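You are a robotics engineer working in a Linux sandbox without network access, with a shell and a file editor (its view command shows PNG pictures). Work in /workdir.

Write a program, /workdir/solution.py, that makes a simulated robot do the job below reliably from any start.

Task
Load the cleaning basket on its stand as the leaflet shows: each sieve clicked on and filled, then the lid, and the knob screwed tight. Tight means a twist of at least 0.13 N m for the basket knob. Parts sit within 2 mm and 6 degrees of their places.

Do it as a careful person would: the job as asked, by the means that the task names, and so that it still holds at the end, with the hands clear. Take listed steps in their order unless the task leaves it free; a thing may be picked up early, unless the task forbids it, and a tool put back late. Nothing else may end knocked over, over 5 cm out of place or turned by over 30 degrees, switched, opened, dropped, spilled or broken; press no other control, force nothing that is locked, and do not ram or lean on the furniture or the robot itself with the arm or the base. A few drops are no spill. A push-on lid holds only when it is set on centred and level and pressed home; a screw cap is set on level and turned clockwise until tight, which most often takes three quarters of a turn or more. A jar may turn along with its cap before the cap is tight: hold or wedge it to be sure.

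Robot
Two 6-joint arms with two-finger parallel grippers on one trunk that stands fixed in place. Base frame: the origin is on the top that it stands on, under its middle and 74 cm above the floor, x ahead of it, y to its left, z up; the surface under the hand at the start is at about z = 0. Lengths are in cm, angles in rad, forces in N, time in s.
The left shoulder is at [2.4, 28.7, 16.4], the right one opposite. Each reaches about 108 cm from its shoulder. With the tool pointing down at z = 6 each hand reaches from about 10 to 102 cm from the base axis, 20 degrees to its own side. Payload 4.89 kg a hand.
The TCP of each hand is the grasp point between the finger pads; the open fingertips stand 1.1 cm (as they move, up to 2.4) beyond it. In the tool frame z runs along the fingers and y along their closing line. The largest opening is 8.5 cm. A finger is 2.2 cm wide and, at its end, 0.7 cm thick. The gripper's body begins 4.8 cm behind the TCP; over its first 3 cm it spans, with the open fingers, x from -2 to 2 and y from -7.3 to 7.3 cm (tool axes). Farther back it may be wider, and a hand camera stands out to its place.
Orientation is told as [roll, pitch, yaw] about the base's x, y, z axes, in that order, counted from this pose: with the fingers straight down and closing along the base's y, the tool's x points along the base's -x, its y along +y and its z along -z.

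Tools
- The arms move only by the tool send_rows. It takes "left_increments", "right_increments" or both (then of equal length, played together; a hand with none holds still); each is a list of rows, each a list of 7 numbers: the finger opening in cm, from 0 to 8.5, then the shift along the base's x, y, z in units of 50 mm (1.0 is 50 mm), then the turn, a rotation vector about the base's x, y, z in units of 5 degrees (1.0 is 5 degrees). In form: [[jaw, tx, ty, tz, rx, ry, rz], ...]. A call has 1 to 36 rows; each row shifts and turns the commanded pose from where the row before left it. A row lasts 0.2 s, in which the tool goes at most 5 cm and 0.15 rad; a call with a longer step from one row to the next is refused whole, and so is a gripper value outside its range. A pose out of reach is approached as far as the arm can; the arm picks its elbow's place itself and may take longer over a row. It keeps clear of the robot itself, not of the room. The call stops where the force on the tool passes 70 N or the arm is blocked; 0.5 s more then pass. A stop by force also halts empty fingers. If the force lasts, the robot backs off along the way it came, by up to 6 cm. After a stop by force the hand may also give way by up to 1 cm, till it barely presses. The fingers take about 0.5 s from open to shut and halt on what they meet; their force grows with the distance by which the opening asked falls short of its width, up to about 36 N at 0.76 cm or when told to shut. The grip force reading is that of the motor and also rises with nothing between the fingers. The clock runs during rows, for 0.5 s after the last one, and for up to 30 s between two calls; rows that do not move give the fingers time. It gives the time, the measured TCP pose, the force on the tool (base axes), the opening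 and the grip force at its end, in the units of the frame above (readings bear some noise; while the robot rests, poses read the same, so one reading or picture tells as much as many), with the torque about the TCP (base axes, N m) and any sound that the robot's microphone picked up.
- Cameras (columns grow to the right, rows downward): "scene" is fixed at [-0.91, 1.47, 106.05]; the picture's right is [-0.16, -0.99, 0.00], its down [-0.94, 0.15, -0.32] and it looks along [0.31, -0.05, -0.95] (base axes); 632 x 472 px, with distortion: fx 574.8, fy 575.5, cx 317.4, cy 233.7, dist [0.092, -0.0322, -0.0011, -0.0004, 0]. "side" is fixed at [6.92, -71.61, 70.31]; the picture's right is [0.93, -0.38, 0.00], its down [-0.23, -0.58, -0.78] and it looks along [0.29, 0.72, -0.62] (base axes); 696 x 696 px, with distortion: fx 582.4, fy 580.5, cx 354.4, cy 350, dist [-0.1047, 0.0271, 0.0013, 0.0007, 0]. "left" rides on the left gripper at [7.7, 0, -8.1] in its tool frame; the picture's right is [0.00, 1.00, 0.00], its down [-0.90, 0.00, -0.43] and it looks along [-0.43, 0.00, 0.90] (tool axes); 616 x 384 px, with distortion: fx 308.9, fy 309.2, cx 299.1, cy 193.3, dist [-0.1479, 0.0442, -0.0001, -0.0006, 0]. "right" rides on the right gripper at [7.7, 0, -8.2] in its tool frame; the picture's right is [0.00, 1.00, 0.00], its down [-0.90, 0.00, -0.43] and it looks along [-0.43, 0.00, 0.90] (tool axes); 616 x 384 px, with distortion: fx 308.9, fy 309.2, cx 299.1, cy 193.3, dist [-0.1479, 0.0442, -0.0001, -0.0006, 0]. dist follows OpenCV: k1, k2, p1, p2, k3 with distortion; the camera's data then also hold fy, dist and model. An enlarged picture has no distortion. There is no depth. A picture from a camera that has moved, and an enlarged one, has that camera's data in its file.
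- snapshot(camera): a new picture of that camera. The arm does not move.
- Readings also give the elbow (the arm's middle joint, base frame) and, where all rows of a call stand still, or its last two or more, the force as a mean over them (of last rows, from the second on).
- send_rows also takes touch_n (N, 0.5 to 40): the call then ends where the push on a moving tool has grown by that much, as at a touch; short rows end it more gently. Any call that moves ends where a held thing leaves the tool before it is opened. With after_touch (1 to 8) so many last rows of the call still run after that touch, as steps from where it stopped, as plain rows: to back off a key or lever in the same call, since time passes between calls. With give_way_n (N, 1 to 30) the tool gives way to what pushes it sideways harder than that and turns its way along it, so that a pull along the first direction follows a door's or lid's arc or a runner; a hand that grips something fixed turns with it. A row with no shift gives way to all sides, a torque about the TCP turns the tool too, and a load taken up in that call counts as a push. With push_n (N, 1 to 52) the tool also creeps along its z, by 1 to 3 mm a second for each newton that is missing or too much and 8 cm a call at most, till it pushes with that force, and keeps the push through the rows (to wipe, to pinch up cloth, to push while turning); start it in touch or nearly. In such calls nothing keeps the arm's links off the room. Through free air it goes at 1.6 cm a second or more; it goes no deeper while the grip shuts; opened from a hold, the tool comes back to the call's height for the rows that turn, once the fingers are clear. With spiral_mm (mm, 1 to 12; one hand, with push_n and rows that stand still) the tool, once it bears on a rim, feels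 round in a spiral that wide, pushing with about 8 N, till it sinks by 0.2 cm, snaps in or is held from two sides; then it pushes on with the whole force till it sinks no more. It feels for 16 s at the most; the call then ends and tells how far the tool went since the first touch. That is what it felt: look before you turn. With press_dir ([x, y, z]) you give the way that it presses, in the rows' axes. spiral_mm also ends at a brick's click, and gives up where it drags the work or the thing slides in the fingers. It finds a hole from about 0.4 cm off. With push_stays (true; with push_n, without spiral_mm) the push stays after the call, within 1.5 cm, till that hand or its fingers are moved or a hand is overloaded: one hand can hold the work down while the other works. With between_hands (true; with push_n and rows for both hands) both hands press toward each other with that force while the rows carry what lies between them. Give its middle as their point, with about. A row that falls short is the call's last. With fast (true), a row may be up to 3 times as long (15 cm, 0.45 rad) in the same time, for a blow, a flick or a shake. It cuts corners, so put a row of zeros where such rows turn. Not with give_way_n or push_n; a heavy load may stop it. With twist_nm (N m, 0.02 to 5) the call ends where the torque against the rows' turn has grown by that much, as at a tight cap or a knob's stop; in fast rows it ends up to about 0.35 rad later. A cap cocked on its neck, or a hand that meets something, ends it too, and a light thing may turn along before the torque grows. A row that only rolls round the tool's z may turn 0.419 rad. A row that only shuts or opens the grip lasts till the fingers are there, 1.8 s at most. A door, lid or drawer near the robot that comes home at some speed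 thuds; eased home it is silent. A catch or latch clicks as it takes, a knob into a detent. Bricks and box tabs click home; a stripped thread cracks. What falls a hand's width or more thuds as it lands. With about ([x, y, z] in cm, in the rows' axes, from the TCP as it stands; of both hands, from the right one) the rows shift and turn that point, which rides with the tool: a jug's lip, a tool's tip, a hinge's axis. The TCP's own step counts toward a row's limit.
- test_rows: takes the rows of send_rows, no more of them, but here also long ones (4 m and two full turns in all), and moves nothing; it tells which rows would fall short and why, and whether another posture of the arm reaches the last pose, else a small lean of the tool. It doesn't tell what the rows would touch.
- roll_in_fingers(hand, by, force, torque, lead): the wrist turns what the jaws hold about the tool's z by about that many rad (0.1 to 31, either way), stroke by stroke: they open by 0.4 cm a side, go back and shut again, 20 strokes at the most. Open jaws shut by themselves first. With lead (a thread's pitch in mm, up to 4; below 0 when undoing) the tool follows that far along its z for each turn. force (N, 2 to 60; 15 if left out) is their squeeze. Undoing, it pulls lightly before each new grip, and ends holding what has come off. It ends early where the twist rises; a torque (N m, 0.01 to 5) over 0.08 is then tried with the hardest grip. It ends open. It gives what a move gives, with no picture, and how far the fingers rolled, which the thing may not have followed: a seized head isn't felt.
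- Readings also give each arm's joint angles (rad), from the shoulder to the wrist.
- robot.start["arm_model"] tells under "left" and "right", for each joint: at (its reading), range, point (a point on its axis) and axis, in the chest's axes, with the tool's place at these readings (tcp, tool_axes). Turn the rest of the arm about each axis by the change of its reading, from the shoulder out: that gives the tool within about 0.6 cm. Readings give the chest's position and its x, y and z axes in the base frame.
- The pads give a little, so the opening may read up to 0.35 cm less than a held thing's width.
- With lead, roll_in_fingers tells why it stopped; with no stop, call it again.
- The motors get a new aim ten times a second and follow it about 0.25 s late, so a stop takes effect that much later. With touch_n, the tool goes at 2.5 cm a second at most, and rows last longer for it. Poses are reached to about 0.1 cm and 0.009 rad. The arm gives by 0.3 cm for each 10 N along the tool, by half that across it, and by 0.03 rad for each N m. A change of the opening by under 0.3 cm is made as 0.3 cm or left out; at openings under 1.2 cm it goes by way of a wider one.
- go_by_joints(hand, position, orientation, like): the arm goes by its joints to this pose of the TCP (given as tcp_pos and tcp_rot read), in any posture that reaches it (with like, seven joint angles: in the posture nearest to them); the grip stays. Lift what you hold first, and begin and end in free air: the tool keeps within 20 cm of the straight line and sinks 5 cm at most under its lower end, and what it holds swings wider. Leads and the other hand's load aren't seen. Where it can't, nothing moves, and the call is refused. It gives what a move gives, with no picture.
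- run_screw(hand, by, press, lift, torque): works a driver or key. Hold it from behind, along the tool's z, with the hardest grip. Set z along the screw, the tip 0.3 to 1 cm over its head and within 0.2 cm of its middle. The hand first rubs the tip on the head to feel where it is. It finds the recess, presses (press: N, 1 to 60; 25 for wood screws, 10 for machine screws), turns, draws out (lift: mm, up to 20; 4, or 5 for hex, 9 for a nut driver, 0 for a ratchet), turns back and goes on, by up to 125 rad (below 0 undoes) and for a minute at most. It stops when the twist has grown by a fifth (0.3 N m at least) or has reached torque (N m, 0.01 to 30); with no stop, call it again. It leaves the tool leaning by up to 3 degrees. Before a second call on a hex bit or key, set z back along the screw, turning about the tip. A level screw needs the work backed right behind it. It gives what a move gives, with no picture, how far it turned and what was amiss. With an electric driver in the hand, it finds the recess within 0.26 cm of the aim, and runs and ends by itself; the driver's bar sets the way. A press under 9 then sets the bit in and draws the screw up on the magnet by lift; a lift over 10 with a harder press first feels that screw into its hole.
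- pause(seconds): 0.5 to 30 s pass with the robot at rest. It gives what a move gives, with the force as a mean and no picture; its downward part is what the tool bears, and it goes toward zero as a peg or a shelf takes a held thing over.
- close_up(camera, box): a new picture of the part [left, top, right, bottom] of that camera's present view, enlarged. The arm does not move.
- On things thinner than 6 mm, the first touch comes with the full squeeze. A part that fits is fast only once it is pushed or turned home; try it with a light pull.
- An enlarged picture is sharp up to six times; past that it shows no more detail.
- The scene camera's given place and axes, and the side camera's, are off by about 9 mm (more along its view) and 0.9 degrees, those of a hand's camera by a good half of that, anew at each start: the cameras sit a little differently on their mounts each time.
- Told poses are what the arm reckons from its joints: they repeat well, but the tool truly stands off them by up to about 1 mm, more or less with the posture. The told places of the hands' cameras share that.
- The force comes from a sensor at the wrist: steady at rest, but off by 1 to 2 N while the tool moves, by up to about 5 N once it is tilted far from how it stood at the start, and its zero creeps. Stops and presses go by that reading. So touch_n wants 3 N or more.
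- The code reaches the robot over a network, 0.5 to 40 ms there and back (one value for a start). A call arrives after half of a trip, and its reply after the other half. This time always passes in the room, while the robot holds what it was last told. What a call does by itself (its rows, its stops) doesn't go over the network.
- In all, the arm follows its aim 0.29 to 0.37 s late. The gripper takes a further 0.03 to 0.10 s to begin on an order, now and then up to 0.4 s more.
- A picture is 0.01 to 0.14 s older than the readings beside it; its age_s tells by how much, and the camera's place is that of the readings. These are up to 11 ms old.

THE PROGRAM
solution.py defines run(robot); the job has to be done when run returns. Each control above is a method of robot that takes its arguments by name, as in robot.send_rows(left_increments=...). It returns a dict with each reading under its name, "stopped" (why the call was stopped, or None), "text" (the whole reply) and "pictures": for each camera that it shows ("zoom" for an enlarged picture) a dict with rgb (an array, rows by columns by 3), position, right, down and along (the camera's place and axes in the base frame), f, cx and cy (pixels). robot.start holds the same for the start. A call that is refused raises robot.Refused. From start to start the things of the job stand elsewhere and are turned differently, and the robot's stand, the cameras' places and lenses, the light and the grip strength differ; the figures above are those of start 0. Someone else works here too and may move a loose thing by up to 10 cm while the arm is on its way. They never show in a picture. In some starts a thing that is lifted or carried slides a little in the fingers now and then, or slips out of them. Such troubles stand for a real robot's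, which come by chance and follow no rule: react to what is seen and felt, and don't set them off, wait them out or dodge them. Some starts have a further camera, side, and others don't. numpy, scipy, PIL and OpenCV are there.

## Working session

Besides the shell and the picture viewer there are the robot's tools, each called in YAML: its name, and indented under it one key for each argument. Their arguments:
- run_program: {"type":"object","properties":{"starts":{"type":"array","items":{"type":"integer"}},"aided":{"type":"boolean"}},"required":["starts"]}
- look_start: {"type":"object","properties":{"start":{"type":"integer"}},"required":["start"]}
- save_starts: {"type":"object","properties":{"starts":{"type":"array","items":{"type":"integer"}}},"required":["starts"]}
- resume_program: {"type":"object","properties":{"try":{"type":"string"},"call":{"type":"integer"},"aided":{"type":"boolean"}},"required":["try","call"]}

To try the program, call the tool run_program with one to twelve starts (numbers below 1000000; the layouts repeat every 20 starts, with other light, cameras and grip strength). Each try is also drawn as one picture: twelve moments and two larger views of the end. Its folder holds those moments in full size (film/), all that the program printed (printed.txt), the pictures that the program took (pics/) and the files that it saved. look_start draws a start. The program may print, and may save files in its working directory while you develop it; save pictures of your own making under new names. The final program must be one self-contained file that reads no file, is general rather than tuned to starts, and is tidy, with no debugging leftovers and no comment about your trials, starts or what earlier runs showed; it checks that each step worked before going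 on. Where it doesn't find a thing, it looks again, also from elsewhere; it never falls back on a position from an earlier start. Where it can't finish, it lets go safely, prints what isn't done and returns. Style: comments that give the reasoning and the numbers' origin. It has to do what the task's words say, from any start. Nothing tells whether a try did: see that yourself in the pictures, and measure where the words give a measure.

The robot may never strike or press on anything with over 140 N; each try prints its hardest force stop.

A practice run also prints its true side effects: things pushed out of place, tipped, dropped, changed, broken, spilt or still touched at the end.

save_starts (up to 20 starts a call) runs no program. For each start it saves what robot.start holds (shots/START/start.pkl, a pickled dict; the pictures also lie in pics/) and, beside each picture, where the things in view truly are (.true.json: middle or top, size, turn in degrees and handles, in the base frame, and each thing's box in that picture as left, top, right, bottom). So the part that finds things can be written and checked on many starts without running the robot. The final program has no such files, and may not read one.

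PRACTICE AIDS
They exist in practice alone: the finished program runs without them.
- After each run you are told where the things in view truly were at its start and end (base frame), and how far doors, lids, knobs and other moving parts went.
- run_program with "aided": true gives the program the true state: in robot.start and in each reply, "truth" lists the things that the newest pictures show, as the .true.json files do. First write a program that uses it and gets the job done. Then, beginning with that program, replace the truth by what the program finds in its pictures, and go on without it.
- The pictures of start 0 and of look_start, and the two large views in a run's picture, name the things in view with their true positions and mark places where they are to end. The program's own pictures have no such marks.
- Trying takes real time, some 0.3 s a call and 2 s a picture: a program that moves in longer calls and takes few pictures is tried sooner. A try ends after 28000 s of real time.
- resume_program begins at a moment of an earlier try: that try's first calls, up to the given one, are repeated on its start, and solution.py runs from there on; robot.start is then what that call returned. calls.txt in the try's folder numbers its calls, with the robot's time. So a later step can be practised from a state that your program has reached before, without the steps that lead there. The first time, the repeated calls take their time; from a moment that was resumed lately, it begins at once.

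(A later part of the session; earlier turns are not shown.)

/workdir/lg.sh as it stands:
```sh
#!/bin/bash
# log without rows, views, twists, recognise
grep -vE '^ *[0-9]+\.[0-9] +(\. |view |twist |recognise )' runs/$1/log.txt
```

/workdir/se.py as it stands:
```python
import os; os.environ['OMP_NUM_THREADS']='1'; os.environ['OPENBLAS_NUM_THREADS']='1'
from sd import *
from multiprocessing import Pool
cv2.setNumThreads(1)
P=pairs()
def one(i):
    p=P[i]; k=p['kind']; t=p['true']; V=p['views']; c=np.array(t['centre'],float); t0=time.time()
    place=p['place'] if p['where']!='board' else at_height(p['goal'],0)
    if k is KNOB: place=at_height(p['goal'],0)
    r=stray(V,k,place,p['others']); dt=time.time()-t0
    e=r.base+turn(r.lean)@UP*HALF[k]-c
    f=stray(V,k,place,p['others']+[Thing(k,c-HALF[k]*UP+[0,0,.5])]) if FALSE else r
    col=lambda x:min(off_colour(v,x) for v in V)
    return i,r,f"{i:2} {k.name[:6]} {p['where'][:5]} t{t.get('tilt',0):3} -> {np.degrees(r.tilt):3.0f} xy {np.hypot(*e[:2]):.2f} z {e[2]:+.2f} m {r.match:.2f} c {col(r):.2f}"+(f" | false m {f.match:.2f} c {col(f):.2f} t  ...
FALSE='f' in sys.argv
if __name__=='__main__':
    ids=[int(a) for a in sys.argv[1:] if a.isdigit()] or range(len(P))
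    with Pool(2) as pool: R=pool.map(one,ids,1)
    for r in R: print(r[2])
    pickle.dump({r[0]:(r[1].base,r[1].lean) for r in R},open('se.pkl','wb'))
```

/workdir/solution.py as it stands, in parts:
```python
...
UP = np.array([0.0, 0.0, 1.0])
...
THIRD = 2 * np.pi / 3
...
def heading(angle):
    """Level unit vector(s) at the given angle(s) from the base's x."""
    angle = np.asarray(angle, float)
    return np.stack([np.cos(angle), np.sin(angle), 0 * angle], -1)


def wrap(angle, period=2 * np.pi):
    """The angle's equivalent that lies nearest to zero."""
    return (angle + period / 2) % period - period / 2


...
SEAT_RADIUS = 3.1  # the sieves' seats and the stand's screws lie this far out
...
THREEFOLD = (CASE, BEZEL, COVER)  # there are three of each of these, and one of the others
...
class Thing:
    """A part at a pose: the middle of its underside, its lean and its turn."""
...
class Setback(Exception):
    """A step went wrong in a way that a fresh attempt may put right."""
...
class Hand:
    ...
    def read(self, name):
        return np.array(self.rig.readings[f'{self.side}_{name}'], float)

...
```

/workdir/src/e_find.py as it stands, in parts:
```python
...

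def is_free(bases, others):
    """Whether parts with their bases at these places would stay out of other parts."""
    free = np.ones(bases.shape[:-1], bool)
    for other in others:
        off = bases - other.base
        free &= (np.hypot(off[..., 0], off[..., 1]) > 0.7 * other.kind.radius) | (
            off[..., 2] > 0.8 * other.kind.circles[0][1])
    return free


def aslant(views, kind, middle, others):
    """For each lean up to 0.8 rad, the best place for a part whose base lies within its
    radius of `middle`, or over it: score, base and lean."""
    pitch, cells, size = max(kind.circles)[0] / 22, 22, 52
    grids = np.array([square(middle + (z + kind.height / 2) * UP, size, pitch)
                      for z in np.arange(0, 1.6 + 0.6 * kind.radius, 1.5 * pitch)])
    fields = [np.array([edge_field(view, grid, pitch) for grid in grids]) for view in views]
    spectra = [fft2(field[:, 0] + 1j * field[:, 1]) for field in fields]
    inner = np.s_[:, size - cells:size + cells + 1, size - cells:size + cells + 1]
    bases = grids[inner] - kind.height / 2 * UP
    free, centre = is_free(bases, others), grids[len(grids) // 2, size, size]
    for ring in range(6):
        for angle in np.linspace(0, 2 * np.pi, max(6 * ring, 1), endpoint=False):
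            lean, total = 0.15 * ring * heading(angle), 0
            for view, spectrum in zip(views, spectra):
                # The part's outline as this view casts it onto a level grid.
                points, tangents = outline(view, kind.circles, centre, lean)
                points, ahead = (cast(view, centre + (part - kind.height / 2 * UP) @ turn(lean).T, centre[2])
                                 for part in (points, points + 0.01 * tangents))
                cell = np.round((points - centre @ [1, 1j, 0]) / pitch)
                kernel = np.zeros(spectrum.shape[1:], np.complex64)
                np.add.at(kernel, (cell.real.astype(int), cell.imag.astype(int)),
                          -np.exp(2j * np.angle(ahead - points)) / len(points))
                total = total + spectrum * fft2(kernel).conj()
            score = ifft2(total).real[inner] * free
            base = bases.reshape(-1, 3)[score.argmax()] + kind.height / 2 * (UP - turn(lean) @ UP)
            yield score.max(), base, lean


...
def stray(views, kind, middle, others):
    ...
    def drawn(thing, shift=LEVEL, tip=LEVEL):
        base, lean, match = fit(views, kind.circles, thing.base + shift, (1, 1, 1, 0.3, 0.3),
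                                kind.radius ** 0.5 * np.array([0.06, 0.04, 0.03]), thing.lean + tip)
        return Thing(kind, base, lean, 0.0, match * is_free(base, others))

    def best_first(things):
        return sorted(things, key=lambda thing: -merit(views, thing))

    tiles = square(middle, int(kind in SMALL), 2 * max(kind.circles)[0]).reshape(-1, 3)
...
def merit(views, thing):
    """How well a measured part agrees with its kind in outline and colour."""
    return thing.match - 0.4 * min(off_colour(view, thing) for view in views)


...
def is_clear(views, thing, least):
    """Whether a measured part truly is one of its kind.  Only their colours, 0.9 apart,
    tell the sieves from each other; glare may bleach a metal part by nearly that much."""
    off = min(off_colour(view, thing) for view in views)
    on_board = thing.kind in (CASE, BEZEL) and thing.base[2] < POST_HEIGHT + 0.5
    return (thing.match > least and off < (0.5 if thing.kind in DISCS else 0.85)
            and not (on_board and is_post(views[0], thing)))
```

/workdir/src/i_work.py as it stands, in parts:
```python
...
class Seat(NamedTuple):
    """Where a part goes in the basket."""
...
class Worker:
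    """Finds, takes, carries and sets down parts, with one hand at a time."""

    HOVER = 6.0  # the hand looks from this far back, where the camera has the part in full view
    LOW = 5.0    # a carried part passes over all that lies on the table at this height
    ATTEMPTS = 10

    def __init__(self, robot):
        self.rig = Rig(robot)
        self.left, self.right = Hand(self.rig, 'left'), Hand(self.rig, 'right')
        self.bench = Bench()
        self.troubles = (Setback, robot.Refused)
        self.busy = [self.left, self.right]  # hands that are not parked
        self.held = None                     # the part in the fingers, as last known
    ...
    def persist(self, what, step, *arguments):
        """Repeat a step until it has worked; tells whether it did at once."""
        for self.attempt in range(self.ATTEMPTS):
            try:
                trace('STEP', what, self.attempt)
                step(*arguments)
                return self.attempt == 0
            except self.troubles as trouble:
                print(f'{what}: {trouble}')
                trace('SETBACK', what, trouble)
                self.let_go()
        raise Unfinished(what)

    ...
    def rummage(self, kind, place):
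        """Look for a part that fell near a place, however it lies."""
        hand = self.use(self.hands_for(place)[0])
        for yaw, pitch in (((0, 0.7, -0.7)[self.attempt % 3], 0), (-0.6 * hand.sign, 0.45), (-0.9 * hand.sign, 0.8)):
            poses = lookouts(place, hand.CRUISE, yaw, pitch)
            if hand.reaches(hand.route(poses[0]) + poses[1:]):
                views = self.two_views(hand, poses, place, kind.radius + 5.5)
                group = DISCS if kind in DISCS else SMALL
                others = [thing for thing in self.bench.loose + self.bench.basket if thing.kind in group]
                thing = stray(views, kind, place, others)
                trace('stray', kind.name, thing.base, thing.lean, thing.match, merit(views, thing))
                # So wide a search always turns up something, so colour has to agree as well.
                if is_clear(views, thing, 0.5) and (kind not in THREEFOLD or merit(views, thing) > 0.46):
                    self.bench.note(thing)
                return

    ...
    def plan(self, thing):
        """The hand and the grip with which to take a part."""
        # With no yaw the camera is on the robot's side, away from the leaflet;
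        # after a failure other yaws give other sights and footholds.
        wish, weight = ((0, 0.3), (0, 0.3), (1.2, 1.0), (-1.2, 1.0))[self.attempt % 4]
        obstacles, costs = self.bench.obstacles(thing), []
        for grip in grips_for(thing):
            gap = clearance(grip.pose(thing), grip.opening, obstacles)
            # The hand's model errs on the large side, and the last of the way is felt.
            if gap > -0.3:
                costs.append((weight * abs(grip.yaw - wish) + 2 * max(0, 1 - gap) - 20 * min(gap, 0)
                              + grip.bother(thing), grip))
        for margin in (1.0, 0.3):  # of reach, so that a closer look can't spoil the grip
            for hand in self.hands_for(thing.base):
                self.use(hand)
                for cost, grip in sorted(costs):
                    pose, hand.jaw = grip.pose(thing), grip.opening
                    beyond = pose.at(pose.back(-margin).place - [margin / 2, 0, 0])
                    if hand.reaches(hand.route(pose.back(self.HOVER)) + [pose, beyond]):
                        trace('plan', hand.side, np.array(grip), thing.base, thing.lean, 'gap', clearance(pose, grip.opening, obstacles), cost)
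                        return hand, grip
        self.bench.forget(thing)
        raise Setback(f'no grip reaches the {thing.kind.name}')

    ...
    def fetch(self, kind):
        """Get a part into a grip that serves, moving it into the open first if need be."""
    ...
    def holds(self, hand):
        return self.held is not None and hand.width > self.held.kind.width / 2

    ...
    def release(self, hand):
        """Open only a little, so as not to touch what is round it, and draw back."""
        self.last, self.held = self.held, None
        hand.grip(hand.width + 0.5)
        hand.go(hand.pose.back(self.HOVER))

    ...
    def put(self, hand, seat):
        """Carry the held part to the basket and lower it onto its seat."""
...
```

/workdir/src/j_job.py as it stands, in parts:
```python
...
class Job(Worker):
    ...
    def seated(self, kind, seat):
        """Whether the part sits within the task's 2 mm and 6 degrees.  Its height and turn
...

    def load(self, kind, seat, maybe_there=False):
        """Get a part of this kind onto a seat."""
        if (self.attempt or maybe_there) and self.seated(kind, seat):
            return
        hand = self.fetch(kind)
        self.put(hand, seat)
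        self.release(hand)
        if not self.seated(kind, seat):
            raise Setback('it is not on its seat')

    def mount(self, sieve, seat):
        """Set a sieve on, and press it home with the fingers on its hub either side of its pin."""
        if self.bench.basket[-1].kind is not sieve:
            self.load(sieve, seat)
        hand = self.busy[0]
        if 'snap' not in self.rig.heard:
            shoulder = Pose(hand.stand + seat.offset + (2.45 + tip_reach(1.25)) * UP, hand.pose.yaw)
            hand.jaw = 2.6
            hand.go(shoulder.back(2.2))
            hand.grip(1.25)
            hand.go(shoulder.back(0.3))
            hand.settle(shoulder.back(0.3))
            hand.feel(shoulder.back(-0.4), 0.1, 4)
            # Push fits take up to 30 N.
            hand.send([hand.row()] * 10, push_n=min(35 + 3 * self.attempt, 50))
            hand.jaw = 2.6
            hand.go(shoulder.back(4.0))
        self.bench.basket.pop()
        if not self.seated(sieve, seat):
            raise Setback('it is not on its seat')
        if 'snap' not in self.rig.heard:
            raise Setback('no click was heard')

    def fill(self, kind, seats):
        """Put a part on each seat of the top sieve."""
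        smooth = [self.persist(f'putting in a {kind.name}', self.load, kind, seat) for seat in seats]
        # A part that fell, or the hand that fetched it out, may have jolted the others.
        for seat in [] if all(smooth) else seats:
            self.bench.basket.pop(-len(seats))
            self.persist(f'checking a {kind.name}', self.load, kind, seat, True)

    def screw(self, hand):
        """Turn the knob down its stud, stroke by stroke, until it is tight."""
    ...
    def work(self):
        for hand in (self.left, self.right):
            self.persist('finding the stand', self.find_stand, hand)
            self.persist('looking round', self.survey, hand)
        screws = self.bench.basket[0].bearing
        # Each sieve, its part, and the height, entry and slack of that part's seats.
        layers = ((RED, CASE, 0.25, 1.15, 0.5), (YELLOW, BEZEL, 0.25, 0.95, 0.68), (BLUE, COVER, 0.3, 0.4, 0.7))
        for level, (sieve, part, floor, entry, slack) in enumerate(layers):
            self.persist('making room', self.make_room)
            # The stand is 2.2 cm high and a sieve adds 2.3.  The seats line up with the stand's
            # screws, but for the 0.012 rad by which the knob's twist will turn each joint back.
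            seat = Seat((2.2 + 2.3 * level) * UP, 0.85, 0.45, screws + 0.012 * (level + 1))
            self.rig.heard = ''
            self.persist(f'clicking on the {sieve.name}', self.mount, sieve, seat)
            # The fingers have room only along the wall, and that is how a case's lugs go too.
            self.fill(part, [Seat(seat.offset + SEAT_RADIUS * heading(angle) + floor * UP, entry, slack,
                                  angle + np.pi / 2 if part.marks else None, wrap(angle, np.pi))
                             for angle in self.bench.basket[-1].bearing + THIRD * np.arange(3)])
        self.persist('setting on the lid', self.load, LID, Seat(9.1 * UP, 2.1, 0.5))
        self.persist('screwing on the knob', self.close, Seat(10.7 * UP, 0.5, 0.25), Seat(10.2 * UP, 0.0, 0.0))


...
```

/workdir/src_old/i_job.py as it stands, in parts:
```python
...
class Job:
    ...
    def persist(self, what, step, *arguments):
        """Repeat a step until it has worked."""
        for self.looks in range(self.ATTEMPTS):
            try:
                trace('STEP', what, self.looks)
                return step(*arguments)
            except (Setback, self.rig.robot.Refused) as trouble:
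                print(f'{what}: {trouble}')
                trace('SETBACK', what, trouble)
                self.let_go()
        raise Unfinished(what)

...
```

```bash
cd /workdir && ./lg.sh 024_start1 | grep -v 'survey ' | awk '$1>150' | cut -c1-210 | head -120
```

```text
 151.5 inspect red sieve [-0.005  0.002 -0.019] [0.004 0.002 0.   ] 0.818 0.059 -0.188
 151.5 STEP putting in a steel case 0
 155.5 plan right [-0.663  0.     3.92   0.25 ] [ 26.156 -15.737   1.295] [ 0.001 -0.006  0.   ] gap 0.704 1.791
 158.5 seen steel case [ 26.114 -15.794   1.516] [-0.01  -0.008  0.   ] 0.855 0.769
 165.0 last [-0.009  0.048  0.095] [0.004 0.009 0.   ] 0.759 short 0.000
 170.2 in_fingers steel case [0.037 0.031 0.039] [-0.013 -0.004  0.   ] -0.061 0.540 3.900
 178.0 lowered steel case [ 0.007 -0.009  0.049] [0.2 0.  3.1]
 183.2 inspect steel case [-0.1   -0.051  0.087] [-0.012  0.004  0.   ] 0.558 0.100 1.000
 183.2 STEP putting in a steel case 0
 183.2 plan right [-0.236  0.     3.92   0.25 ] [ 24.16  -21.67    1.523] [-0.002  0.001  0.   ] gap 0.749 1.573
 187.3 seen steel case [ 24.202 -21.658   1.531] [-0.008 -0.01   0.   ] 1.292 0.724
 196.5 last [ 0.05   0.001 -0.021] [-0.003 -0.007  0.   ] 0.732 short 0.000
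 202.8 DROPPED steel case 8 15 [27.662 -3.938  6.141]
 202.8 SETBACK putting in a steel case dropped on purpose
 205.3 STEP putting in a steel case 1
 208.3 inspect steel case [ 0.211 -0.34  -0.216] [ 0.003 -0.001  0.   ] 0.198 0.151 -78.000
 208.3 RUMMAGE steel case [30.461 -0.007  2.181]
 214.8 stray steel case [33.446 -0.129  2.542] [0.001 0.008 0.   ] 0.546 0.515
 214.8    truth [([33.5, -0.1, 2.9], 0), ([26.8, -8.6, 0.4], 0), ([22.3, -27.5, 2.0], 0)]
 214.8 plan right [-0.009  0.25   3.92   0.25 ] [33.446 -0.129  2.542] [0.001 0.008 0.   ] gap -0.170 10.000
 228.0 seen steel case [33.511 -0.065  2.429] [-0.002 -0.007  0.   ] 1.571 0.615
 235.9 last [-0.004  0.007  0.129] [-0.007 -0.001  0.   ] 0.470 short 0.000
 239.7 in_fingers steel case [ 0.021  0.021 -0.102] [-0.005 -0.     0.   ] 0.044 0.634 3.900
 239.7 spot [41.4 -8.4  0. ]
 249.7 lowered steel case [ 0.06  -0.    -0.007] [-0.7 -0.2  4.3]
 252.0 plan right [-0.002  0.     3.92   0.25 ] [41.4 -8.4  0. ] [0. 0. 0.] gap 1.612 1.001
 255.7 seen steel case [41.383 -8.421 -0.032] [-0.006 -0.006  0.   ] 1.553 0.744
 264.6 last [ 0.023  0.025 -0.045] [-0.005 -0.004  0.   ] 0.768 short 0.000
 270.2 in_fingers steel case [ 0.09   0.037 -0.007] [-0.003 -0.002  0.   ] -0.035 0.630 3.900
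 279.4 lowered steel case [-0.     0.017  0.043] [0.4 0.2 1. ]
 284.6 inspect steel case [-0.059  0.038  0.068] [0.005 0.007 0.   ] 0.638 0.072 -2.000
 284.6 STEP putting in a steel case 0
 284.6 plan right [0.209 0.25  3.92  0.25 ] [ 22.274 -27.611   1.371] [-0.004 -0.004  0.   ] gap 2.079 4.313
 290.6 seen steel case [ 22.281 -27.531   1.539] [-0.003 -0.006  0.   ] 1.780 0.754
 299.7 last [-0.005  0.039  0.063] [-0.001 -0.005  0.   ] 0.734 short 0.000
 303.6 in_fingers steel case [0.018 0.044 0.018] [ 0.004 -0.016  0.   ] 0.017 0.708 3.900
 303.6 spot [ 17.4 -16.4   0. ]
 313.2 lowered steel case [ 0.01  -0.03   0.142] [-0.3  1.   1.5]
 315.7 plan right [0.209 0.    3.92  0.25 ] [ 17.4 -16.4   0. ] [0. 0. 0.] gap 3.484 1.063
 319.2 seen steel case [ 17.458 -16.407  -0.162] [ 0.006 -0.014  0.   ] 1.841 0.649
 325.8 last [-0.03   0.011  0.113] [-0.001 -0.005  0.   ] 0.776 short 0.000
 332.2 in_fingers steel case [0.03  0.143 0.091] [-0.004 -0.006  0.   ] -0.017 0.596 3.900
 340.1 lowered steel case [0.04  0.003 0.044] [-0.2 -0.1  3.2]
 346.0 inspect steel case [-0.002 -0.082  0.072] [-0.014  0.004  0.   ] 0.631 0.076 2.500
 346.0 STEP checking a steel case 0
 351.4 inspect steel case [ 0.434 -0.094  0.287] [0.008 0.003 0.   ] 0.201 0.148 59.500
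 351.4 RUMMAGE steel case [30.461 -0.007  2.181]
 356.7 stray steel case [28.842  2.659  2.506] [-0.002  0.001  0.   ] 0.631 0.599
 356.7    truth [([28.9, 2.7, 2.9], 0), ([26.8, -8.6, 0.4], 0), ([29.0, -2.8, 2.9], 0)]
 370.3 plan left [-1.065  0.8    3.92   0.25 ] [28.842  2.659  2.506] [-0.002  0.001  0.   ] gap -0.234 12.272
 374.8 seen steel case [28.872  2.751  2.386] [0.012 0.005 0.   ] 0.576 0.785
 380.9 SETBACK checking a steel case the fingers met something above the steel case
 383.8 STEP checking a steel case 1
 390.1 inspect steel case [ 0.343 -0.117  0.164] [-0.008 -0.006  0.   ] 0.192 0.051 89.000
 390.1 RUMMAGE steel case [30.461 -0.007  2.181]
 399.4 stray steel case [28.837  2.669  2.563] [-0.005  0.004  0.   ] 0.612 0.582
 399.4    truth [([28.9, 2.7, 2.9], 0), ([26.8, -8.6, 0.4], 0), ([29.0, -2.8, 2.9], 0)]
 413.9 plan left [-0.995  0.8    3.92   0.25 ] [28.837  2.669  2.563] [-0.005  0.004  0.   ] gap -0.180 11.060
 418.4 seen steel case [28.879  2.698  2.425] [0.007 0.003 0.   ] 0.567 0.795
 427.2 last [-0.004 -0.012  0.009] [0.005 0.007 0.   ] 0.865 short 0.331
 430.6 in_fingers steel case [-0.078  0.074 -0.107] [0.009 0.008 0.   ] -0.035 0.866 3.900
 430.6 spot [28.6 14.   0. ]
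 441.6 lowered steel case [-0.    -0.01  -0.034] [-0.2 -0.4  4. ]
 444.0 plan left [-1.007  0.     3.92   0.25 ] [28.6 14.   0. ] [0. 0. 0.] gap 1.525 1.302
 448.3 seen steel case [28.668 13.922 -0.122] [-0.012 -0.01   0.   ] 0.471 0.903
 458.0 last [-0.011 -0.003  0.028] [-0.006 -0.006  0.   ] 0.819 short 0.000
 464.1 in_fingers steel case [-0.063 -0.059  0.029] [-0.019  0.003  0.   ] -0.052 0.630 3.900
 471.9 lowered steel case [ 0.057  0.031 -0.006] [-0.7  0.7  2.1]
 477.1 inspect steel case [-0.019  0.03   0.106] [0.007 0.01  0.   ] 0.600 0.024 -3.000
 477.1 STEP checking a steel case 0
 483.9 inspect steel case [ 0.336 -0.245 -0.025] [-0.011 -0.     0.   ] 0.173 0.116 -82.000
 483.9 RUMMAGE steel case [30.461 -0.007  2.181]
 494.1 stray steel case [28.911 -2.777  2.633] [0.002 0.005 0.   ] 0.668 0.638
 494.1    truth [([33.6, 0.0, 2.9], 0), ([26.8, -8.6, 0.4], 0), ([29.0, -2.8, 2.9], 0)]
 494.1 plan right [-2.094  0.25   3.92   0.25 ] [28.911 -2.777  2.633] [0.002 0.005 0.   ] gap -0.190 11.050
 509.4 seen steel case [28.929 -2.817  2.415] [-0.007 -0.006  0.   ] 2.627 0.711
 516.3 last [-0.007  0.002  0.114] [0.006 0.002 0.   ] 0.596 short 0.000
 520.2 in_fingers steel case [-0.041 -0.142 -0.097] [0.    0.031 0.   ] 0.044 0.656 3.900
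 520.2 spot [ 20.6 -10.    0. ]
 532.3 lowered steel case [0.02  0.04  0.008] [ 0.3 -1.1  4.4]
 534.8 plan right [1.055 0.    3.92  0.25 ] [ 20.6 -10.    0. ] [0. 0. 0.] gap 1.994 1.317
 542.3 seen steel case [20.693 -9.828 -0.048] [ 0.001 -0.011  0.   ] 2.592 0.753
 550.1 last [-0.003  0.02   0.06 ] [ 0.001 -0.003  0.   ] 0.754 short 0.000
 557.8 in_fingers steel case [ 0.175 -0.016 -0.016] [-0.003  0.003  0.   ] -0.035 0.677 3.970
 565.7 lowered steel case [ 0.015 -0.056  0.009] [ 0.4 -0.4  2.4]
 571.6 inspect steel case [-0.067  0.028  0.106] [0.014 0.012 0.   ] 0.665 0.071 3.000
 571.6 STEP checking a steel case 0
 578.4 inspect steel case [ 0.191  0.413 -0.206] [-0.007  0.008  0.   ] 0.187 0.142 89.500
 578.4 RUMMAGE steel case [30.461 -0.007  2.181]
 583.8 stray steel case [28.842  2.617  2.583] [-0.002  0.004  0.   ] 0.626 0.595
 583.8    truth [([33.6, 0.0, 2.9], 0), ([26.8, -8.6, 0.4], 0), ([28.9, 2.7, 2.9], 0)]
 596.5 plan left [-1.004  0.8    3.92   0.25 ] [28.842  2.617  2.583] [-0.002  0.004  0.   ] gap -0.127 9.901
 600.9 seen steel case [28.862  2.703  2.381] [0.006 0.008 0.   ] 0.593 0.752
 607.2 SETBACK checking a steel case the fingers met something above the steel case
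 609.9 STEP checking a steel case 1
 617.6 inspect steel case [ 0.356  0.103 -0.01 ] [-0.006 -0.001  0.   ] 0.189 0.080 -87.500
 617.6 RUMMAGE steel case [30.461 -0.007  2.181]
 627.9 stray steel case [28.846  2.639  2.491] [-0.004 -0.006  0.   ] 0.605 0.576
 627.9    truth [([33.6, 0.0, 2.9], 0), ([26.8, -8.6, 0.4], 0), ([28.9, 2.7, 2.9], 0)]
 641.8 plan left [-0.986  0.8    3.92   0.25 ] [28.846  2.639  2.491] [-0.004 -0.006  0.   ] gap -0.165 10.721
 646.3 seen steel case [28.866  2.704  2.392] [0.005 0.011 0.   ] 0.593 0.761
 652.7 SETBACK checking a steel case the fingers met something above the steel case
 655.5 STEP checking a steel case 2
 662.9 inspect steel case [ 0.211  0.388 -0.191] [0.006 0.008 0.   ] 0.189 0.041 -78.500
 662.9 RUMMAGE steel case [30.461 -0.007  2.181]
 673.1 stray steel case [28.833  2.636  2.495] [ 0.    -0.001  0.   ] 0.649 0.615
 673.1    truth [([33.6, 0.0, 2.9], 0), ([26.8, -8.6, 0.4], 0), ([28.9, 2.7, 2.9], 0)]
 687.5 plan left [2.112 0.25  3.92  0.25 ] [28.833  2.636  2.495] [ 0.    -0.001  0.   ] gap -0.232 12.272
 692.3 seen steel case [28.843  2.684  2.423] [0.004 0.005 0.   ] 0.593 0.800
 698.9 last [ 0.018 -0.026  0.101] [-0.009  0.002  0.   ] 0.642 short 0.000
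 702.0 in_fingers steel case [-0.002  0.101 -0.139] [0.007 0.006 0.   ] 0.000 0.761 3.900
 702.0 spot [22.2 10.8  0. ]
 712.2 lowered steel case [ 0.05  -0.02  -0.018] [-0.8  1.1  4.1]
 714.7 plan left [2.168 0.    3.92  0.25 ] [22.2 10.8  0. ] [0. 0. 0.] gap 4.787 1.968
 717.9 seen steel case [22.252 10.728 -0.074] [0.009 0.003 0.   ] 0.602 0.700
 725.5 last [-0.003  0.039  0.017] [0.005 0.003 0.   ] 0.801 short 0.000
 731.3 in_fingers steel case [-0.063  0.05  -0.08 ] [0.011 0.01  0.   ] -0.035 0.629 3.900
 739.0 lowered steel case [-0.003  0.01  -0.009] [-0.7  0.7  2.1]
 744.2 inspect steel case [-0.041 -0.08   0.061] [-0.009  0.012  0.   ] 0.657 0.018 3.000
 744.2 STEP making room 0
```

```bash
cd /workdir && ./lg.sh 024_start1 | grep -E 'STEP|SETBACK|DROPPED|stray|truth|RUMM' | awk '$1>1500' | cut -c1-170 | tail -42; for s in 13 15; do echo == $s; ./lg.sh 024_start$s | grep -E 'SETBACK|DROPPED|stray|truth' | cut -c1-190; done
```

```text
1563.7 RUMMAGE basket knob [30.38  -0.021  0.   ]
1623.4 stray basket knob [26.776 -3.753  2.045] [0.009 0.33  0.   ] 0.115 -0.109
1623.4    truth [([33.5, -6.1, 1.4], 90)]
1869.0 RUMMAGE basket knob [30.46  -0.004  9.116]
1900.6 stray basket knob [33.503  0.216  9.863] [-0.049  0.746  0.   ] 0.311 0.036
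1900.6    truth [([33.5, -6.1, 1.4], 90)]
1900.6 RUMMAGE basket knob [32.91 -6.49  0.  ]
1923.1 stray basket knob [28.703 -7.718  0.453] [0.394 0.432 0.   ] 0.365 0.230
1923.1    truth [([33.5, -6.1, 1.4], 90)]
1923.1 RUMMAGE basket knob [28.71 -8.65  0.  ]
1945.0 stray basket knob [28.923 -7.664  0.231] [0.564 0.029 0.   ] 0.360 0.274
1945.0    truth [([33.5, -6.1, 1.4], 90)]
1945.0 RUMMAGE basket knob [ 25.72 -15.91   0.  ]
1965.0 stray basket knob [ 26.024 -15.475   0.085] [ 0.33  -0.037  0.   ] 0.396 0.250
1965.0    truth [([33.5, -6.1, 1.4], 90)]
1965.0 RUMMAGE basket knob [ 31.71 -17.8    0.  ]
1988.3 stray basket knob [ 31.198 -17.546   0.261] [-0.061  0.094  0.   ] 0.404 0.274
1988.3    truth [([33.5, -6.1, 1.4], 90)]
1988.3 RUMMAGE basket knob [ 36.96 -19.45   0.  ]
2011.8 stray basket knob [ 37.204 -19.31    0.049] [-0.041 -0.318  0.   ] 0.399 0.274
2011.8    truth [([33.5, -6.1, 1.4], 90)]
2011.8 RUMMAGE basket knob [ 23.77 -21.76   0.  ]
2035.2 stray basket knob [ 24.132 -21.76    0.014] [ 0.026 -0.085  0.   ] 0.411 0.272
2035.2    truth [([33.5, -6.1, 1.4], 90)]
2035.2 RUMMAGE basket knob [ 29.76 -23.65   0.  ]
2058.7 stray basket knob [ 29.855 -23.432   0.257] [ 0.01  -0.269  0.   ] 0.418 0.270
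2058.7    truth [([33.5, -6.1, 1.4], 90)]
2058.7 RUMMAGE basket knob [ 34.86 -25.3    0.  ]
2081.9 stray basket knob [ 35.254 -25.112   0.066] [ 0.015 -0.305  0.   ] 0.417 0.275
2081.9    truth [([33.5, -6.1, 1.4], 90)]
2081.9 RUMMAGE basket knob [ 21.37 -27.31   0.  ]
2107.2 stray basket knob [ 21.966 -27.522   0.096] [0.147 0.204 0.   ] 0.406 0.255
2107.2    truth [([33.5, -6.1, 1.4], 90)]
2107.2 RUMMAGE basket knob [ 27.66 -29.5    0.  ]
2130.0 stray basket knob [ 27.452 -29.388   0.277] [-0.093  0.044  0.   ] 0.426 0.271
2130.0    truth [([33.5, -6.1, 1.4], 90)]
2130.0 RUMMAGE basket knob [ 32.76 -30.1    0.  ]
2151.9 stray basket knob [ 32.86  -30.544   0.098] [ 0.289 -0.016  0.   ] 0.371 0.240
2151.9    truth [([33.5, -6.1, 1.4], 90)]
2151.9 RUMMAGE basket knob [ 26.47 -42.2    0.  ]
2176.3 stray basket knob [ 27.133 -42.827   0.425] [-0.597 -0.44   0.   ] 0.206 0.177
2176.3    truth [([33.5, -6.1, 1.4], 90)]
== 13
 178.2 DROPPED steel case 8 11 [28.54  -4.953  6.151]
 178.2 SETBACK putting in a steel case dropped on purpose
 189.6 stray steel case [27.415 -8.381  3.363] [-0.499 -0.171  0.   ] 0.490 0.482
 189.6    truth [([27.4, -8.2, 3.8], 31), ([25.7, -26.1, 2.0], 0), ([25.7, -32.3, 2.0], 0)]
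 232.8 stray steel case [27.339 -8.661  3.948] [0.    0.001 0.   ] 0.214 0.170
 232.8    truth [([27.4, -8.2, 3.8], 31), ([25.7, -26.1, 2.0], 0), ([25.7, -32.3, 2.0], 0)]
 370.8 stray steel case [27.393 -8.348  3.422] [-0.526 -0.067  0.   ] 0.591 0.586
 370.8    truth [([27.4, -8.2, 3.8], 31), ([25.7, -26.1, 2.0], 0), ([25.7, -32.3, 2.0], 0)]
 386.5 SETBACK putting in a steel case no grip reaches the steel case
 402.8 stray steel case [27.421 -8.393  3.429] [-0.54  -0.109  0.   ] 0.480 0.472
 402.8    truth [([27.4, -8.2, 3.8], 31), ([25.7, -26.1, 2.0], 0), ([25.7, -32.3, 2.0], 0)]
 447.6 stray steel case [ 23.57  -10.036   2.056] [-0.703  0.137  0.   ] 0.166 0.146
 447.6    truth [([27.4, -8.2, 3.8], 31), ([25.7, -26.1, 2.0], 0), ([25.7, -32.3, 2.0], 0)]
 602.4 stray steel case [27.425 -8.326  3.455] [-0.52  -0.153  0.   ] 0.432 0.422
 602.4    truth [([27.4, -8.2, 3.8], 31), ([25.7, -26.1, 2.0], 0), ([25.7, -32.3, 2.0], 0)]
 616.2 stray steel case [ 25.68  -19.986   0.864] [-0.012 -0.037  0.   ] 0.508 0.363
 616.2    truth [([27.4, -8.2, 3.8], 31), ([25.7, -26.1, 2.0], 0), ([25.7, -32.3, 2.0], 0)]
 630.5 stray steel case [ 25.733 -32.303   1.563] [-0.005 -0.008  0.   ] 0.627 0.622
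 630.5    truth [([27.4, -8.2, 3.8], 31), ([25.7, -26.1, 2.0], 0), ([25.7, -32.3, 2.0], 0)]
 649.6 stray steel case [14.983 24.512 -0.482] [0.    0.004 0.   ] 0.261 0.231
 649.6    truth [([27.4, -8.2, 3.8], 31), ([25.7, -26.1, 2.0], 0), ([25.7, -32.3, 2.0], 0)]
 668.5 stray steel case [ 21.923 -47.134   0.863] [-0.424 -0.453  0.   ] 0.195 0.076
 668.5    truth [([27.4, -8.2, 3.8], 31), ([25.7, -26.1, 2.0], 0), ([25.7, -32.3, 2.0], 0)]
 757.2 SETBACK putting in a steel case the steel case would not go onto its seat
 799.1 stray steel case [38.134 -0.48  -0.101] [-0.003 -0.005  0.   ] 0.658 0.648
 799.1    truth [([27.2, -8.0, 3.7], 26), ([25.7, -26.1, 2.0], 0), ([38.1, -0.4, 0.4], 0)]
1008.7 stray steel case [27.306 -8.188  3.338] [-0.41  -0.168  0.   ] 0.556 0.555
1008.7    truth [([27.2, -8.0, 3.7], 26), ([25.7, -26.1, 2.0], 0), ([38.1, -0.4, 0.4], 0)]
1107.6 DROPPED steel case 4 15 [34.473 -0.92   6.03 ]
1107.6 SETBACK putting in a steel case dropped on purpose
1540.4 DROPPED copper cover 8 20 [ 30.826 -15.117  11.998]
1540.4 SETBACK putting in a copper cover dropped on purpose
== 15
 115.8 SETBACK making room the basket knob slipped out
 238.9 SETBACK putting in a steel case the right hand did not arrive (stopped in row 6 (right hand): the held thing left the tool; the commanded pose is now the measured one)
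 624.5 DROPPED gold bezel 2 18 [ 35.654 -26.434   4.856]
 624.5 SETBACK putting in a gold bezel dropped on purpose
 875.9 DROPPED copper cover 13 17 [28.817 -7.382 11.969]
 875.9 SETBACK putting in a copper cover dropped on purpose
 887.3 stray copper cover [33.492 -9.943  7.102] [ 0.001 -0.001  0.   ] 0.495 0.475
 887.3    truth [([33.5, -9.9, 7.4], 0), ([27.9, -10.0, 7.7], 0), ([30.3, -32.3, 1.8], 0)]
 935.2 stray copper cover [24.931 -4.771  2.625] [-0.274 -0.575  0.   ] 0.118 -0.053
 935.2    truth [([33.5, -9.9, 7.4], 0), ([27.9, -10.0, 7.7], 0), ([30.3, -32.3, 1.8], 0)]
1119.2 stray copper cover [33.483 -9.934  7.155] [ 0.004 -0.001  0.   ] 0.493 0.474
1119.2    truth [([33.5, -9.9, 7.4], 0), ([27.9, -10.0, 7.7], 0), ([30.3, -32.3, 1.8], 0)]
1130.3 stray copper cover [ 21.255 -22.607   1.521] [0.003 0.003 0.   ] 0.335 0.302
1130.3    truth [([33.5, -9.9, 7.4], 0), ([27.9, -10.0, 7.7], 0), ([30.3, -32.3, 1.8], 0)]
1143.0 stray copper cover [ 28.374 -26.566   0.492] [0.001 0.001 0.   ] 0.282 0.236
1143.0    truth [([33.5, -9.9, 7.4], 0), ([27.9, -10.0, 7.7], 0), ([30.3, -32.3, 1.8], 0)]
1157.2 stray copper cover [ 21.071 -22.286   0.587] [ 0.311 -0.291  0.   ] 0.377 0.335
1157.2    truth [([33.5, -9.9, 7.4], 0), ([27.9, -10.0, 7.7], 0), ([30.3, -32.3, 1.8], 0)]
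1170.1 stray copper cover [ 28.216 -26.502   1.156] [-0.157  0.16   0.   ] 0.311 0.264
1170.1    truth [([33.5, -9.9, 7.4], 0), ([27.9, -10.0, 7.7], 0), ([30.3, -32.3, 1.8], 0)]
1185.3 stray copper cover [ 15.629 -23.919   0.297] [0.136 0.251 0.   ] 0.400 0.351
1185.3    truth [([33.5, -9.9, 7.4], 0), ([27.9, -10.0, 7.7], 0), ([30.3, -32.3, 1.8], 0)]
1198.8 stray copper cover [ 23.01  -28.171   0.475] [ 0.14  -0.182  0.   ] 0.351 0.306
1198.8    truth [([33.5, -9.9, 7.4], 0), ([27.9, -10.0, 7.7], 0), ([30.3, -32.3, 1.8], 0)]
1214.9 stray copper cover [ 17.684 -29.843   0.36 ] [ 0.003 -0.001  0.   ] 0.403 0.359
1214.9    truth [([33.5, -9.9, 7.4], 0), ([27.9, -10.0, 7.7], 0), ([30.3, -32.3, 1.8], 0)]
1229.2 stray copper cover [ 25.03  -34.059   0.474] [ 0.219 -0.267  0.   ] 0.387 0.336
1229.2    truth [([33.5, -9.9, 7.4], 0), ([27.9, -10.0, 7.7], 0), ([30.3, -32.3, 1.8], 0)]
1244.6 stray copper cover [ 19.651 -35.868   1.184] [-0.089  0.549  0.   ] 0.452 0.407
1244.6    truth [([33.5, -9.9, 7.4], 0), ([27.9, -10.0, 7.7], 0), ([30.3, -32.3, 1.8], 0)]
1260.2 stray copper cover [ 27.466 -50.826   2.284] [ 0.205 -0.386  0.   ] 0.194 0.144
1260.2    truth [([33.5, -9.9, 7.4], 0), ([27.9, -10.0, 7.7], 0), ([30.3, -32.3, 1.8], 0)]
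1307.1 SETBACK putting in a copper cover the copper cover would not go onto its seat
1346.4 stray copper cover [20.642 -0.302  0.006] [0.    0.002 0.   ] 0.607 0.584
1346.4    truth [([33.5, -9.9, 7.4], 0), ([27.9, -10.0, 7.7], 0), ([20.6, -0.3, 0.2], 0)]
1526.3 stray copper cover [33.495 -9.888  7.22 ] [-0.004  0.004  0.   ] 0.446 0.431
1526.3    truth [([33.5, -9.9, 7.4], 0), ([27.9, -10.0, 7.7], 0), ([20.6, -0.3, 0.2], 0)]
1546.0 stray copper cover [20.649 -0.321 -0.022] [ 0.003 -0.004  0.   ] 0.595 0.561
1546.0    truth [([33.5, -9.9, 7.4], 0), ([27.9, -10.0, 7.7], 0), ([20.6, -0.3, 0.2], 0)]
1563.3 stray copper cover [20.63  -0.285  0.239] [ 0.14  -0.039  0.   ] 0.575 0.565
1563.3    truth [([33.5, -9.9, 7.4], 0), ([27.9, -10.0, 7.7], 0), ([20.6, -0.3, 0.2], 0)]
1588.0 stray copper cover [25.749 -7.572  0.028] [0.382 0.688 0.   ] 0.300 0.128
1588.0    truth [([33.5, -9.9, 7.4], 0), ([27.9, -10.0, 7.7], 0), ([20.6, -0.3, 0.2], 0)]
1607.2 stray copper cover [ 26.221 -20.918   0.005] [-0.375  0.633  0.   ] 0.281 0.240
1607.2    truth [([33.5, -9.9, 7.4], 0), ([27.9, -10.0, 7.7], 0), ([20.6, -0.3, 0.2], 0)]
1623.9 stray copper cover [ 21.051 -22.24    0.856] [-0.074 -0.532  0.   ] 0.370 0.340
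1623.9    truth [([33.5, -9.9, 7.4], 0), ([27.9, -10.0, 7.7], 0), ([20.6, -0.3, 0.2], 0)]
1645.0 stray copper cover [ 15.682 -24.14    0.993] [-0.173  0.399  0.   ] 0.450 0.405
1645.0    truth [([33.5, -9.9, 7.4], 0), ([27.9, -10.0, 7.7], 0), ([20.6, -0.3, 0.2], 0)]
1668.8 stray copper cover [ 28.373 -26.484   0.553] [-0.001 -0.001  0.   ] 0.285 0.247
1668.8    truth [([33.5, -9.9, 7.4], 0), ([27.9, -10.0, 7.7], 0), ([20.6, -0.3, 0.2], 0)]
1688.7 stray copper cover [ 28.148 -26.538   0.572] [-0.109  0.406  0.   ] 0.306 0.267
1688.7    truth [([33.5, -9.9, 7.4], 0), ([27.9, -10.0, 7.7], 0), ([20.6, -0.3, 0.2], 0)]
1708.0 stray copper cover [ 28.131 -26.506   1.263] [-0.053  0.142  0.   ] 0.280 0.235
1708.0    truth [([33.5, -9.9, 7.4], 0), ([27.9, -10.0, 7.7], 0), ([20.6, -0.3, 0.2], 0)]
1730.0 stray copper cover [ 17.582 -29.929   0.817] [0.189 0.305 0.   ] 0.434 0.388
1730.0    truth [([33.5, -9.9, 7.4], 0), ([27.9, -10.0, 7.7], 0), ([20.6, -0.3, 0.2], 0)]
1752.2 stray copper cover [ 19.656 -35.863   1.026] [-0.022  0.249  0.   ] 0.446 0.403
1752.2    truth [([33.5, -9.9, 7.4], 0), ([27.9, -10.0, 7.7], 0), ([20.6, -0.3, 0.2], 0)]
1775.5 stray copper cover [ 30.101 -32.762   0.251] [-0.392  0.274  0.   ] 0.264 0.233
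1775.5    truth [([33.5, -9.9, 7.4], 0), ([27.9, -10.0, 7.7], 0), ([20.6, -0.3, 0.2], 0)]
1811.8 SETBACK putting in a copper cover the fingers closed to 0.0 cm on the copper cover
1840.8 stray copper cover [21.257 -0.337  0.065] [-0.    -0.002  0.   ] 0.582 0.546
1840.8    truth [([33.5, -9.9, 7.4], 0), ([27.9, -10.0, 7.7], 0), ([21.2, -0.4, 0.2], 0)]
2081.6 stray copper cover [27.845 -9.989  7.523] [-0.003  0.001  0.   ] 0.584 0.566
2081.6    truth [([33.5, -9.9, 7.4], 0), ([27.9, -10.0, 7.7], 0), ([21.2, -0.4, 0.2], 0)]
```

```bash
cd /workdir && for f in runs/02[134]_*/log.txt; do grep -E 'held thing left' $f | grep -v SETBACK | cut -c1-150 | sed "s|^|${f:5:11} |"; done
```

```text
021_start0/  496.4    . l 16  [30.44, 0.4, 10.14] [0.005, 0.0, 0.4] F [-0.7, 0.1, -0.1] Tz 0.030 w 0.000 28.100 ['stopped in row 15 (left hand): the held thing le
021_start17 2283.3    . r 2  [28.75, -27.72, 4.1] [-0.157, 0.002, 0.28] F [-0.8, -0.9, 1.1] Tz 0.020 w 0.820 34.900 ['stopped in row 2 (right hand): the held thin
021_start17 2405.4    . l 4  [23.06, 27.36, 9.17] [0.002, 0.251, 0.005] F [-0.3, -0.4, -0.3] Tz -0.010 w 0.000 25.600 ['stopped in row 4 (left hand): the held thi
021_start17 2441.0    . l 4  [23.79, 21.06, 9.15] [0.003, 0.251, 0.003] F [0.7, -0.5, -0.1] Tz 0.030 w 0.000 28.300 ['stopped in row 3 (left hand): the held thing
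021_start17 2507.5    . l 14  [25.94, 11.17, 10.04] [0.005, 0.0, 1.106] F [-0.4, 0.2, 0.0] Tz 0.020 w 0.000 27.700 ['stopped in row 8 (left hand): the held thing 
021_start9/ 1296.0    . l 12  [16.11, -3.35, 8.91] [-0.001, -0.002, 0.002] F [-0.2, 1.3, -0.5] Tz -0.040 w 0.000 26.500 ['stopped in row 5 (left hand): the held t
023_start3/  785.6    . r 12  [37.42, -4.47, 14.16] [-0.003, 0.0, -0.601] F [-0.1, -1.2, -0.4] Tz -0.030 w 0.000 27.700 ['stopped in row 6 (right hand): the held 
024_start1/  759.7    . l 21  [33.27, 22.03, 8.96] [0.003, -0.002, -0.002] F [-0.8, 1.1, 1.0] Tz 0.000 w 0.000 26.000 ['stopped in row 8 (left hand): the held thi
024_start15  115.8    . l 12 {'touch_n': 5} [25.44, 2.76, 6.11] [0.002, 0.002, -0.002] F [-0.7, -0.3, 0.7] Tz 0.030 w 0.000 29.300 ['stopped in row 6 (left hand):
024_start15  238.9    . r 12  [20.03, -14.92, 7.76] [-0.007, -0.004, -0.087] F [-0.3, 0.0, -0.1] Tz -0.010 w 0.000 29.100 ['stopped in row 6 (right hand): the hel
```

```bash
cd /workdir && python - <<'E'
def sub(p,a,b):
    s=open(p).read(); assert s.count(a)==1,(p,a,s.count(a)); open(p,'w').write(s.replace(a,b))
e='src/e_find.py'
sub(e,'''def is_free(bases, others):
    """Whether parts with their bases at these places would stay out of other parts."""
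    free = np.ones(bases.shape[:-1], bool)
    for other in others:
        off = bases - other.base
        free &= (np.hypot(off[..., 0], off[..., 1]) > 0.7 * other.kind.radius) | (
            off[..., 2] > 0.8 * other.kind.circles[0][1])
    return free
''','''def is_free(kind, bases, others):
    """Whether parts with their bases at these places would stay out of other parts.
    One of the same kind still gives a fair match from 1 cm over it."""
    free = np.ones(bases.shape[:-1], bool)
    for other in others:
        off = bases - other.base
        over = 1.5 if other.kind is kind else 0.8 * other.kind.circles[0][1]
        free &= (np.hypot(off[..., 0], off[..., 1]) > 0.7 * other.kind.radius) | (off[..., 2] > over)
    return free
''')
sub(e,"is_free(bases, others), grids","is_free(kind, bases, others), grids")
sub(e,"return Thing(kind, base, lean, 0.0, match * is_free(base, others))","return Thing(kind, base, lean, 0.0, match)")
sub(e,"""        return sorted(things, key=lambda thing: -merit(views, thing))
""","""        return sorted(things, key=lambda thing: -is_free(kind, thing.base, others) * 1 - merit(views, thing))
""")
sub(e,"""        return sorted(things, key=lambda thing: -is_free(kind, thing.base, others) * 1 - merit(views, thing))
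""","""        things = [thing if is_free(kind, thing.base, others) else replace(thing, match=0.0) for thing in things]
        return sorted(things, key=lambda thing: -merit(views, thing))
""")
w='src/i_work.py'
sub(w,'''                # So wide a search always turns up something, so colour has to agree as well.
                if is_clear(views, thing, 0.5) and (kind not in THREEFOLD or merit(views, thing) > 0.46):
''','''                # So wide a search always turns up something: on the board it matches by up to
                # 0.5, in the basket by less.  Rings are alike, so their colour has to agree too.
                least = 0.4 if self.bench.holds(thing.base) else 0.5
                if is_clear(views, thing, least) and (kind not in THREEFOLD or merit(views, thing) > least - 0.04):
''')
sub(w,'''        """Repeat a step until it has worked; tells whether it did at once."""''','''        """Repeat a step until it has worked."""''')
sub(w,'''                step(*arguments)
                return self.attempt == 0
''','''                return step(*arguments)
''')
sub(w,"ATTEMPTS = 10","ATTEMPTS = 12")
sub(w,'''            # The hand's model errs on the large side, and the last of the way is felt.
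            if gap > -0.3:''','''            # The hand's model errs on the large side, and the last of the way is felt,
            # so where nothing else has helped a tighter place is tried.
            if gap > -0.3 - 0.1 * self.attempt:''')
j='src/j_job.py'
sub(j,'''    def load(self, kind, seat, maybe_there=False):
        """Get a part of this kind onto a seat."""
        if (self.attempt or maybe_there) and self.seated(kind, seat):
            return
        hand = self.fetch(kind)
        self.put(hand, seat)
        self.release(hand)
        if not self.seated(kind, seat):
            raise Setback('it is not on its seat')
''','''    def vacant(self, kind, seats):
        """Those of the seats that a fresh look shows to lack their part."""
        self.bench.basket = [thing for thing in self.bench.basket if thing.kind is not kind]
        return [seat for seat in seats if not self.seated(kind, seat)]

    def load(self, kind, *seats):
        """Get a part of this kind onto each of the seats."""
        for seat in self.vacant(kind, seats) if self.attempt else seats:
            hand = self.fetch(kind)
            self.put(hand, seat)
            self.release(hand)
            if not self.seated(kind, seat):
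                raise Setback('it is not on its seat')
        # A part that fell, or the hand that fetched it out, may have jolted the others.
        if self.attempt and len(seats) > 1 and self.vacant(kind, seats):
            raise Setback('one was jolted off its seat')
''')
sub(j,'''        if self.bench.basket[-1].kind is not sieve:
            self.load(sieve, seat)
''','''        self.load(sieve, seat)
''')
sub(j,'''        self.bench.basket.pop()
        if not self.seated(sieve, seat):
''','''        if self.vacant(sieve, [seat]):
''')
sub(j,'''    def fill(self, kind, seats):
        """Put a part on each seat of the top sieve."""
        smooth = [self.persist(f'putting in a {kind.name}', self.load, kind, seat) for seat in seats]
        # A part that fell, or the hand that fetched it out, may have jolted the others.
        for seat in [] if all(smooth) else seats:
            self.bench.basket.pop(-len(seats))
            self.persist(f'checking a {kind.name}', self.load, kind, seat, True)

''','')
sub(j,'''            self.fill(part, [Seat(seat.offset + SEAT_RADIUS * heading(angle) + floor * UP, entry, slack,
                                  angle + np.pi / 2 if part.marks else None, wrap(angle, np.pi))
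                             for angle in self.bench.basket[-1].bearing + THIRD * np.arange(3)])
''','''            seats = [Seat(seat.offset + SEAT_RADIUS * heading(angle) + floor * UP, entry, slack,
                          angle + np.pi / 2 if part.marks else None, wrap(angle, np.pi))
                     for angle in self.bench.basket[-1].bearing + THIRD * np.arange(3)]
            self.persist(f'putting in the {part.name}s', self.load, part, *seats)
''')
E
cat > final.sh <<'E'
#!/bin/bash
# final build: sources without trace lines
cd /workdir; cat src/[a-y]_*.py | grep -vE '^\s*trace\(' > solution.py; python -c "import ast;ast.parse(open('solution.py').read())"; grep -c trace solution.py; wc -l solution.py; awk 'length>120' solution.py | wc -l
E
chmod +x final.sh; ./final.sh; python se.py 1 4 7 10 13 16 19 22 25 28
```

```text
0
1459 solution.py
1
 1 copper board t180 ->  27 xy 0.36 z -0.68 m 0.57 c 0.06 16s
 4 steel  red s t 57 ->   7 xy 6.19 z -1.20 m 0.24 c 0.10 19s
 7 copper blue  t 12 ->  12 xy 0.06 z +0.06 m 0.61 c 0.00 17s
10 gold b board t 35 ->  35 xy 0.09 z -0.09 m 0.68 c 0.02 17s
13 steel  board t 16 ->  16 xy 0.06 z +0.08 m 0.66 c 0.02 18s
16 copper blue  t 10 ->  12 xy 0.18 z +0.01 m 0.69 c 0.03 15s
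19 steel  red s t159 ->  21 xy 0.13 z +0.00 m 0.57 c 0.06 18s
22 basket gauze t  0 ->   0 xy 0.14 z +0.04 m 0.72 c 0.06 16s
25 copper board t 30 ->  29 xy 0.06 z -0.07 m 0.77 c 0.05 16s
28 basket gauze t  0 ->   0 xy 0.01 z -0.05 m 0.79 c 0.62 15s
```

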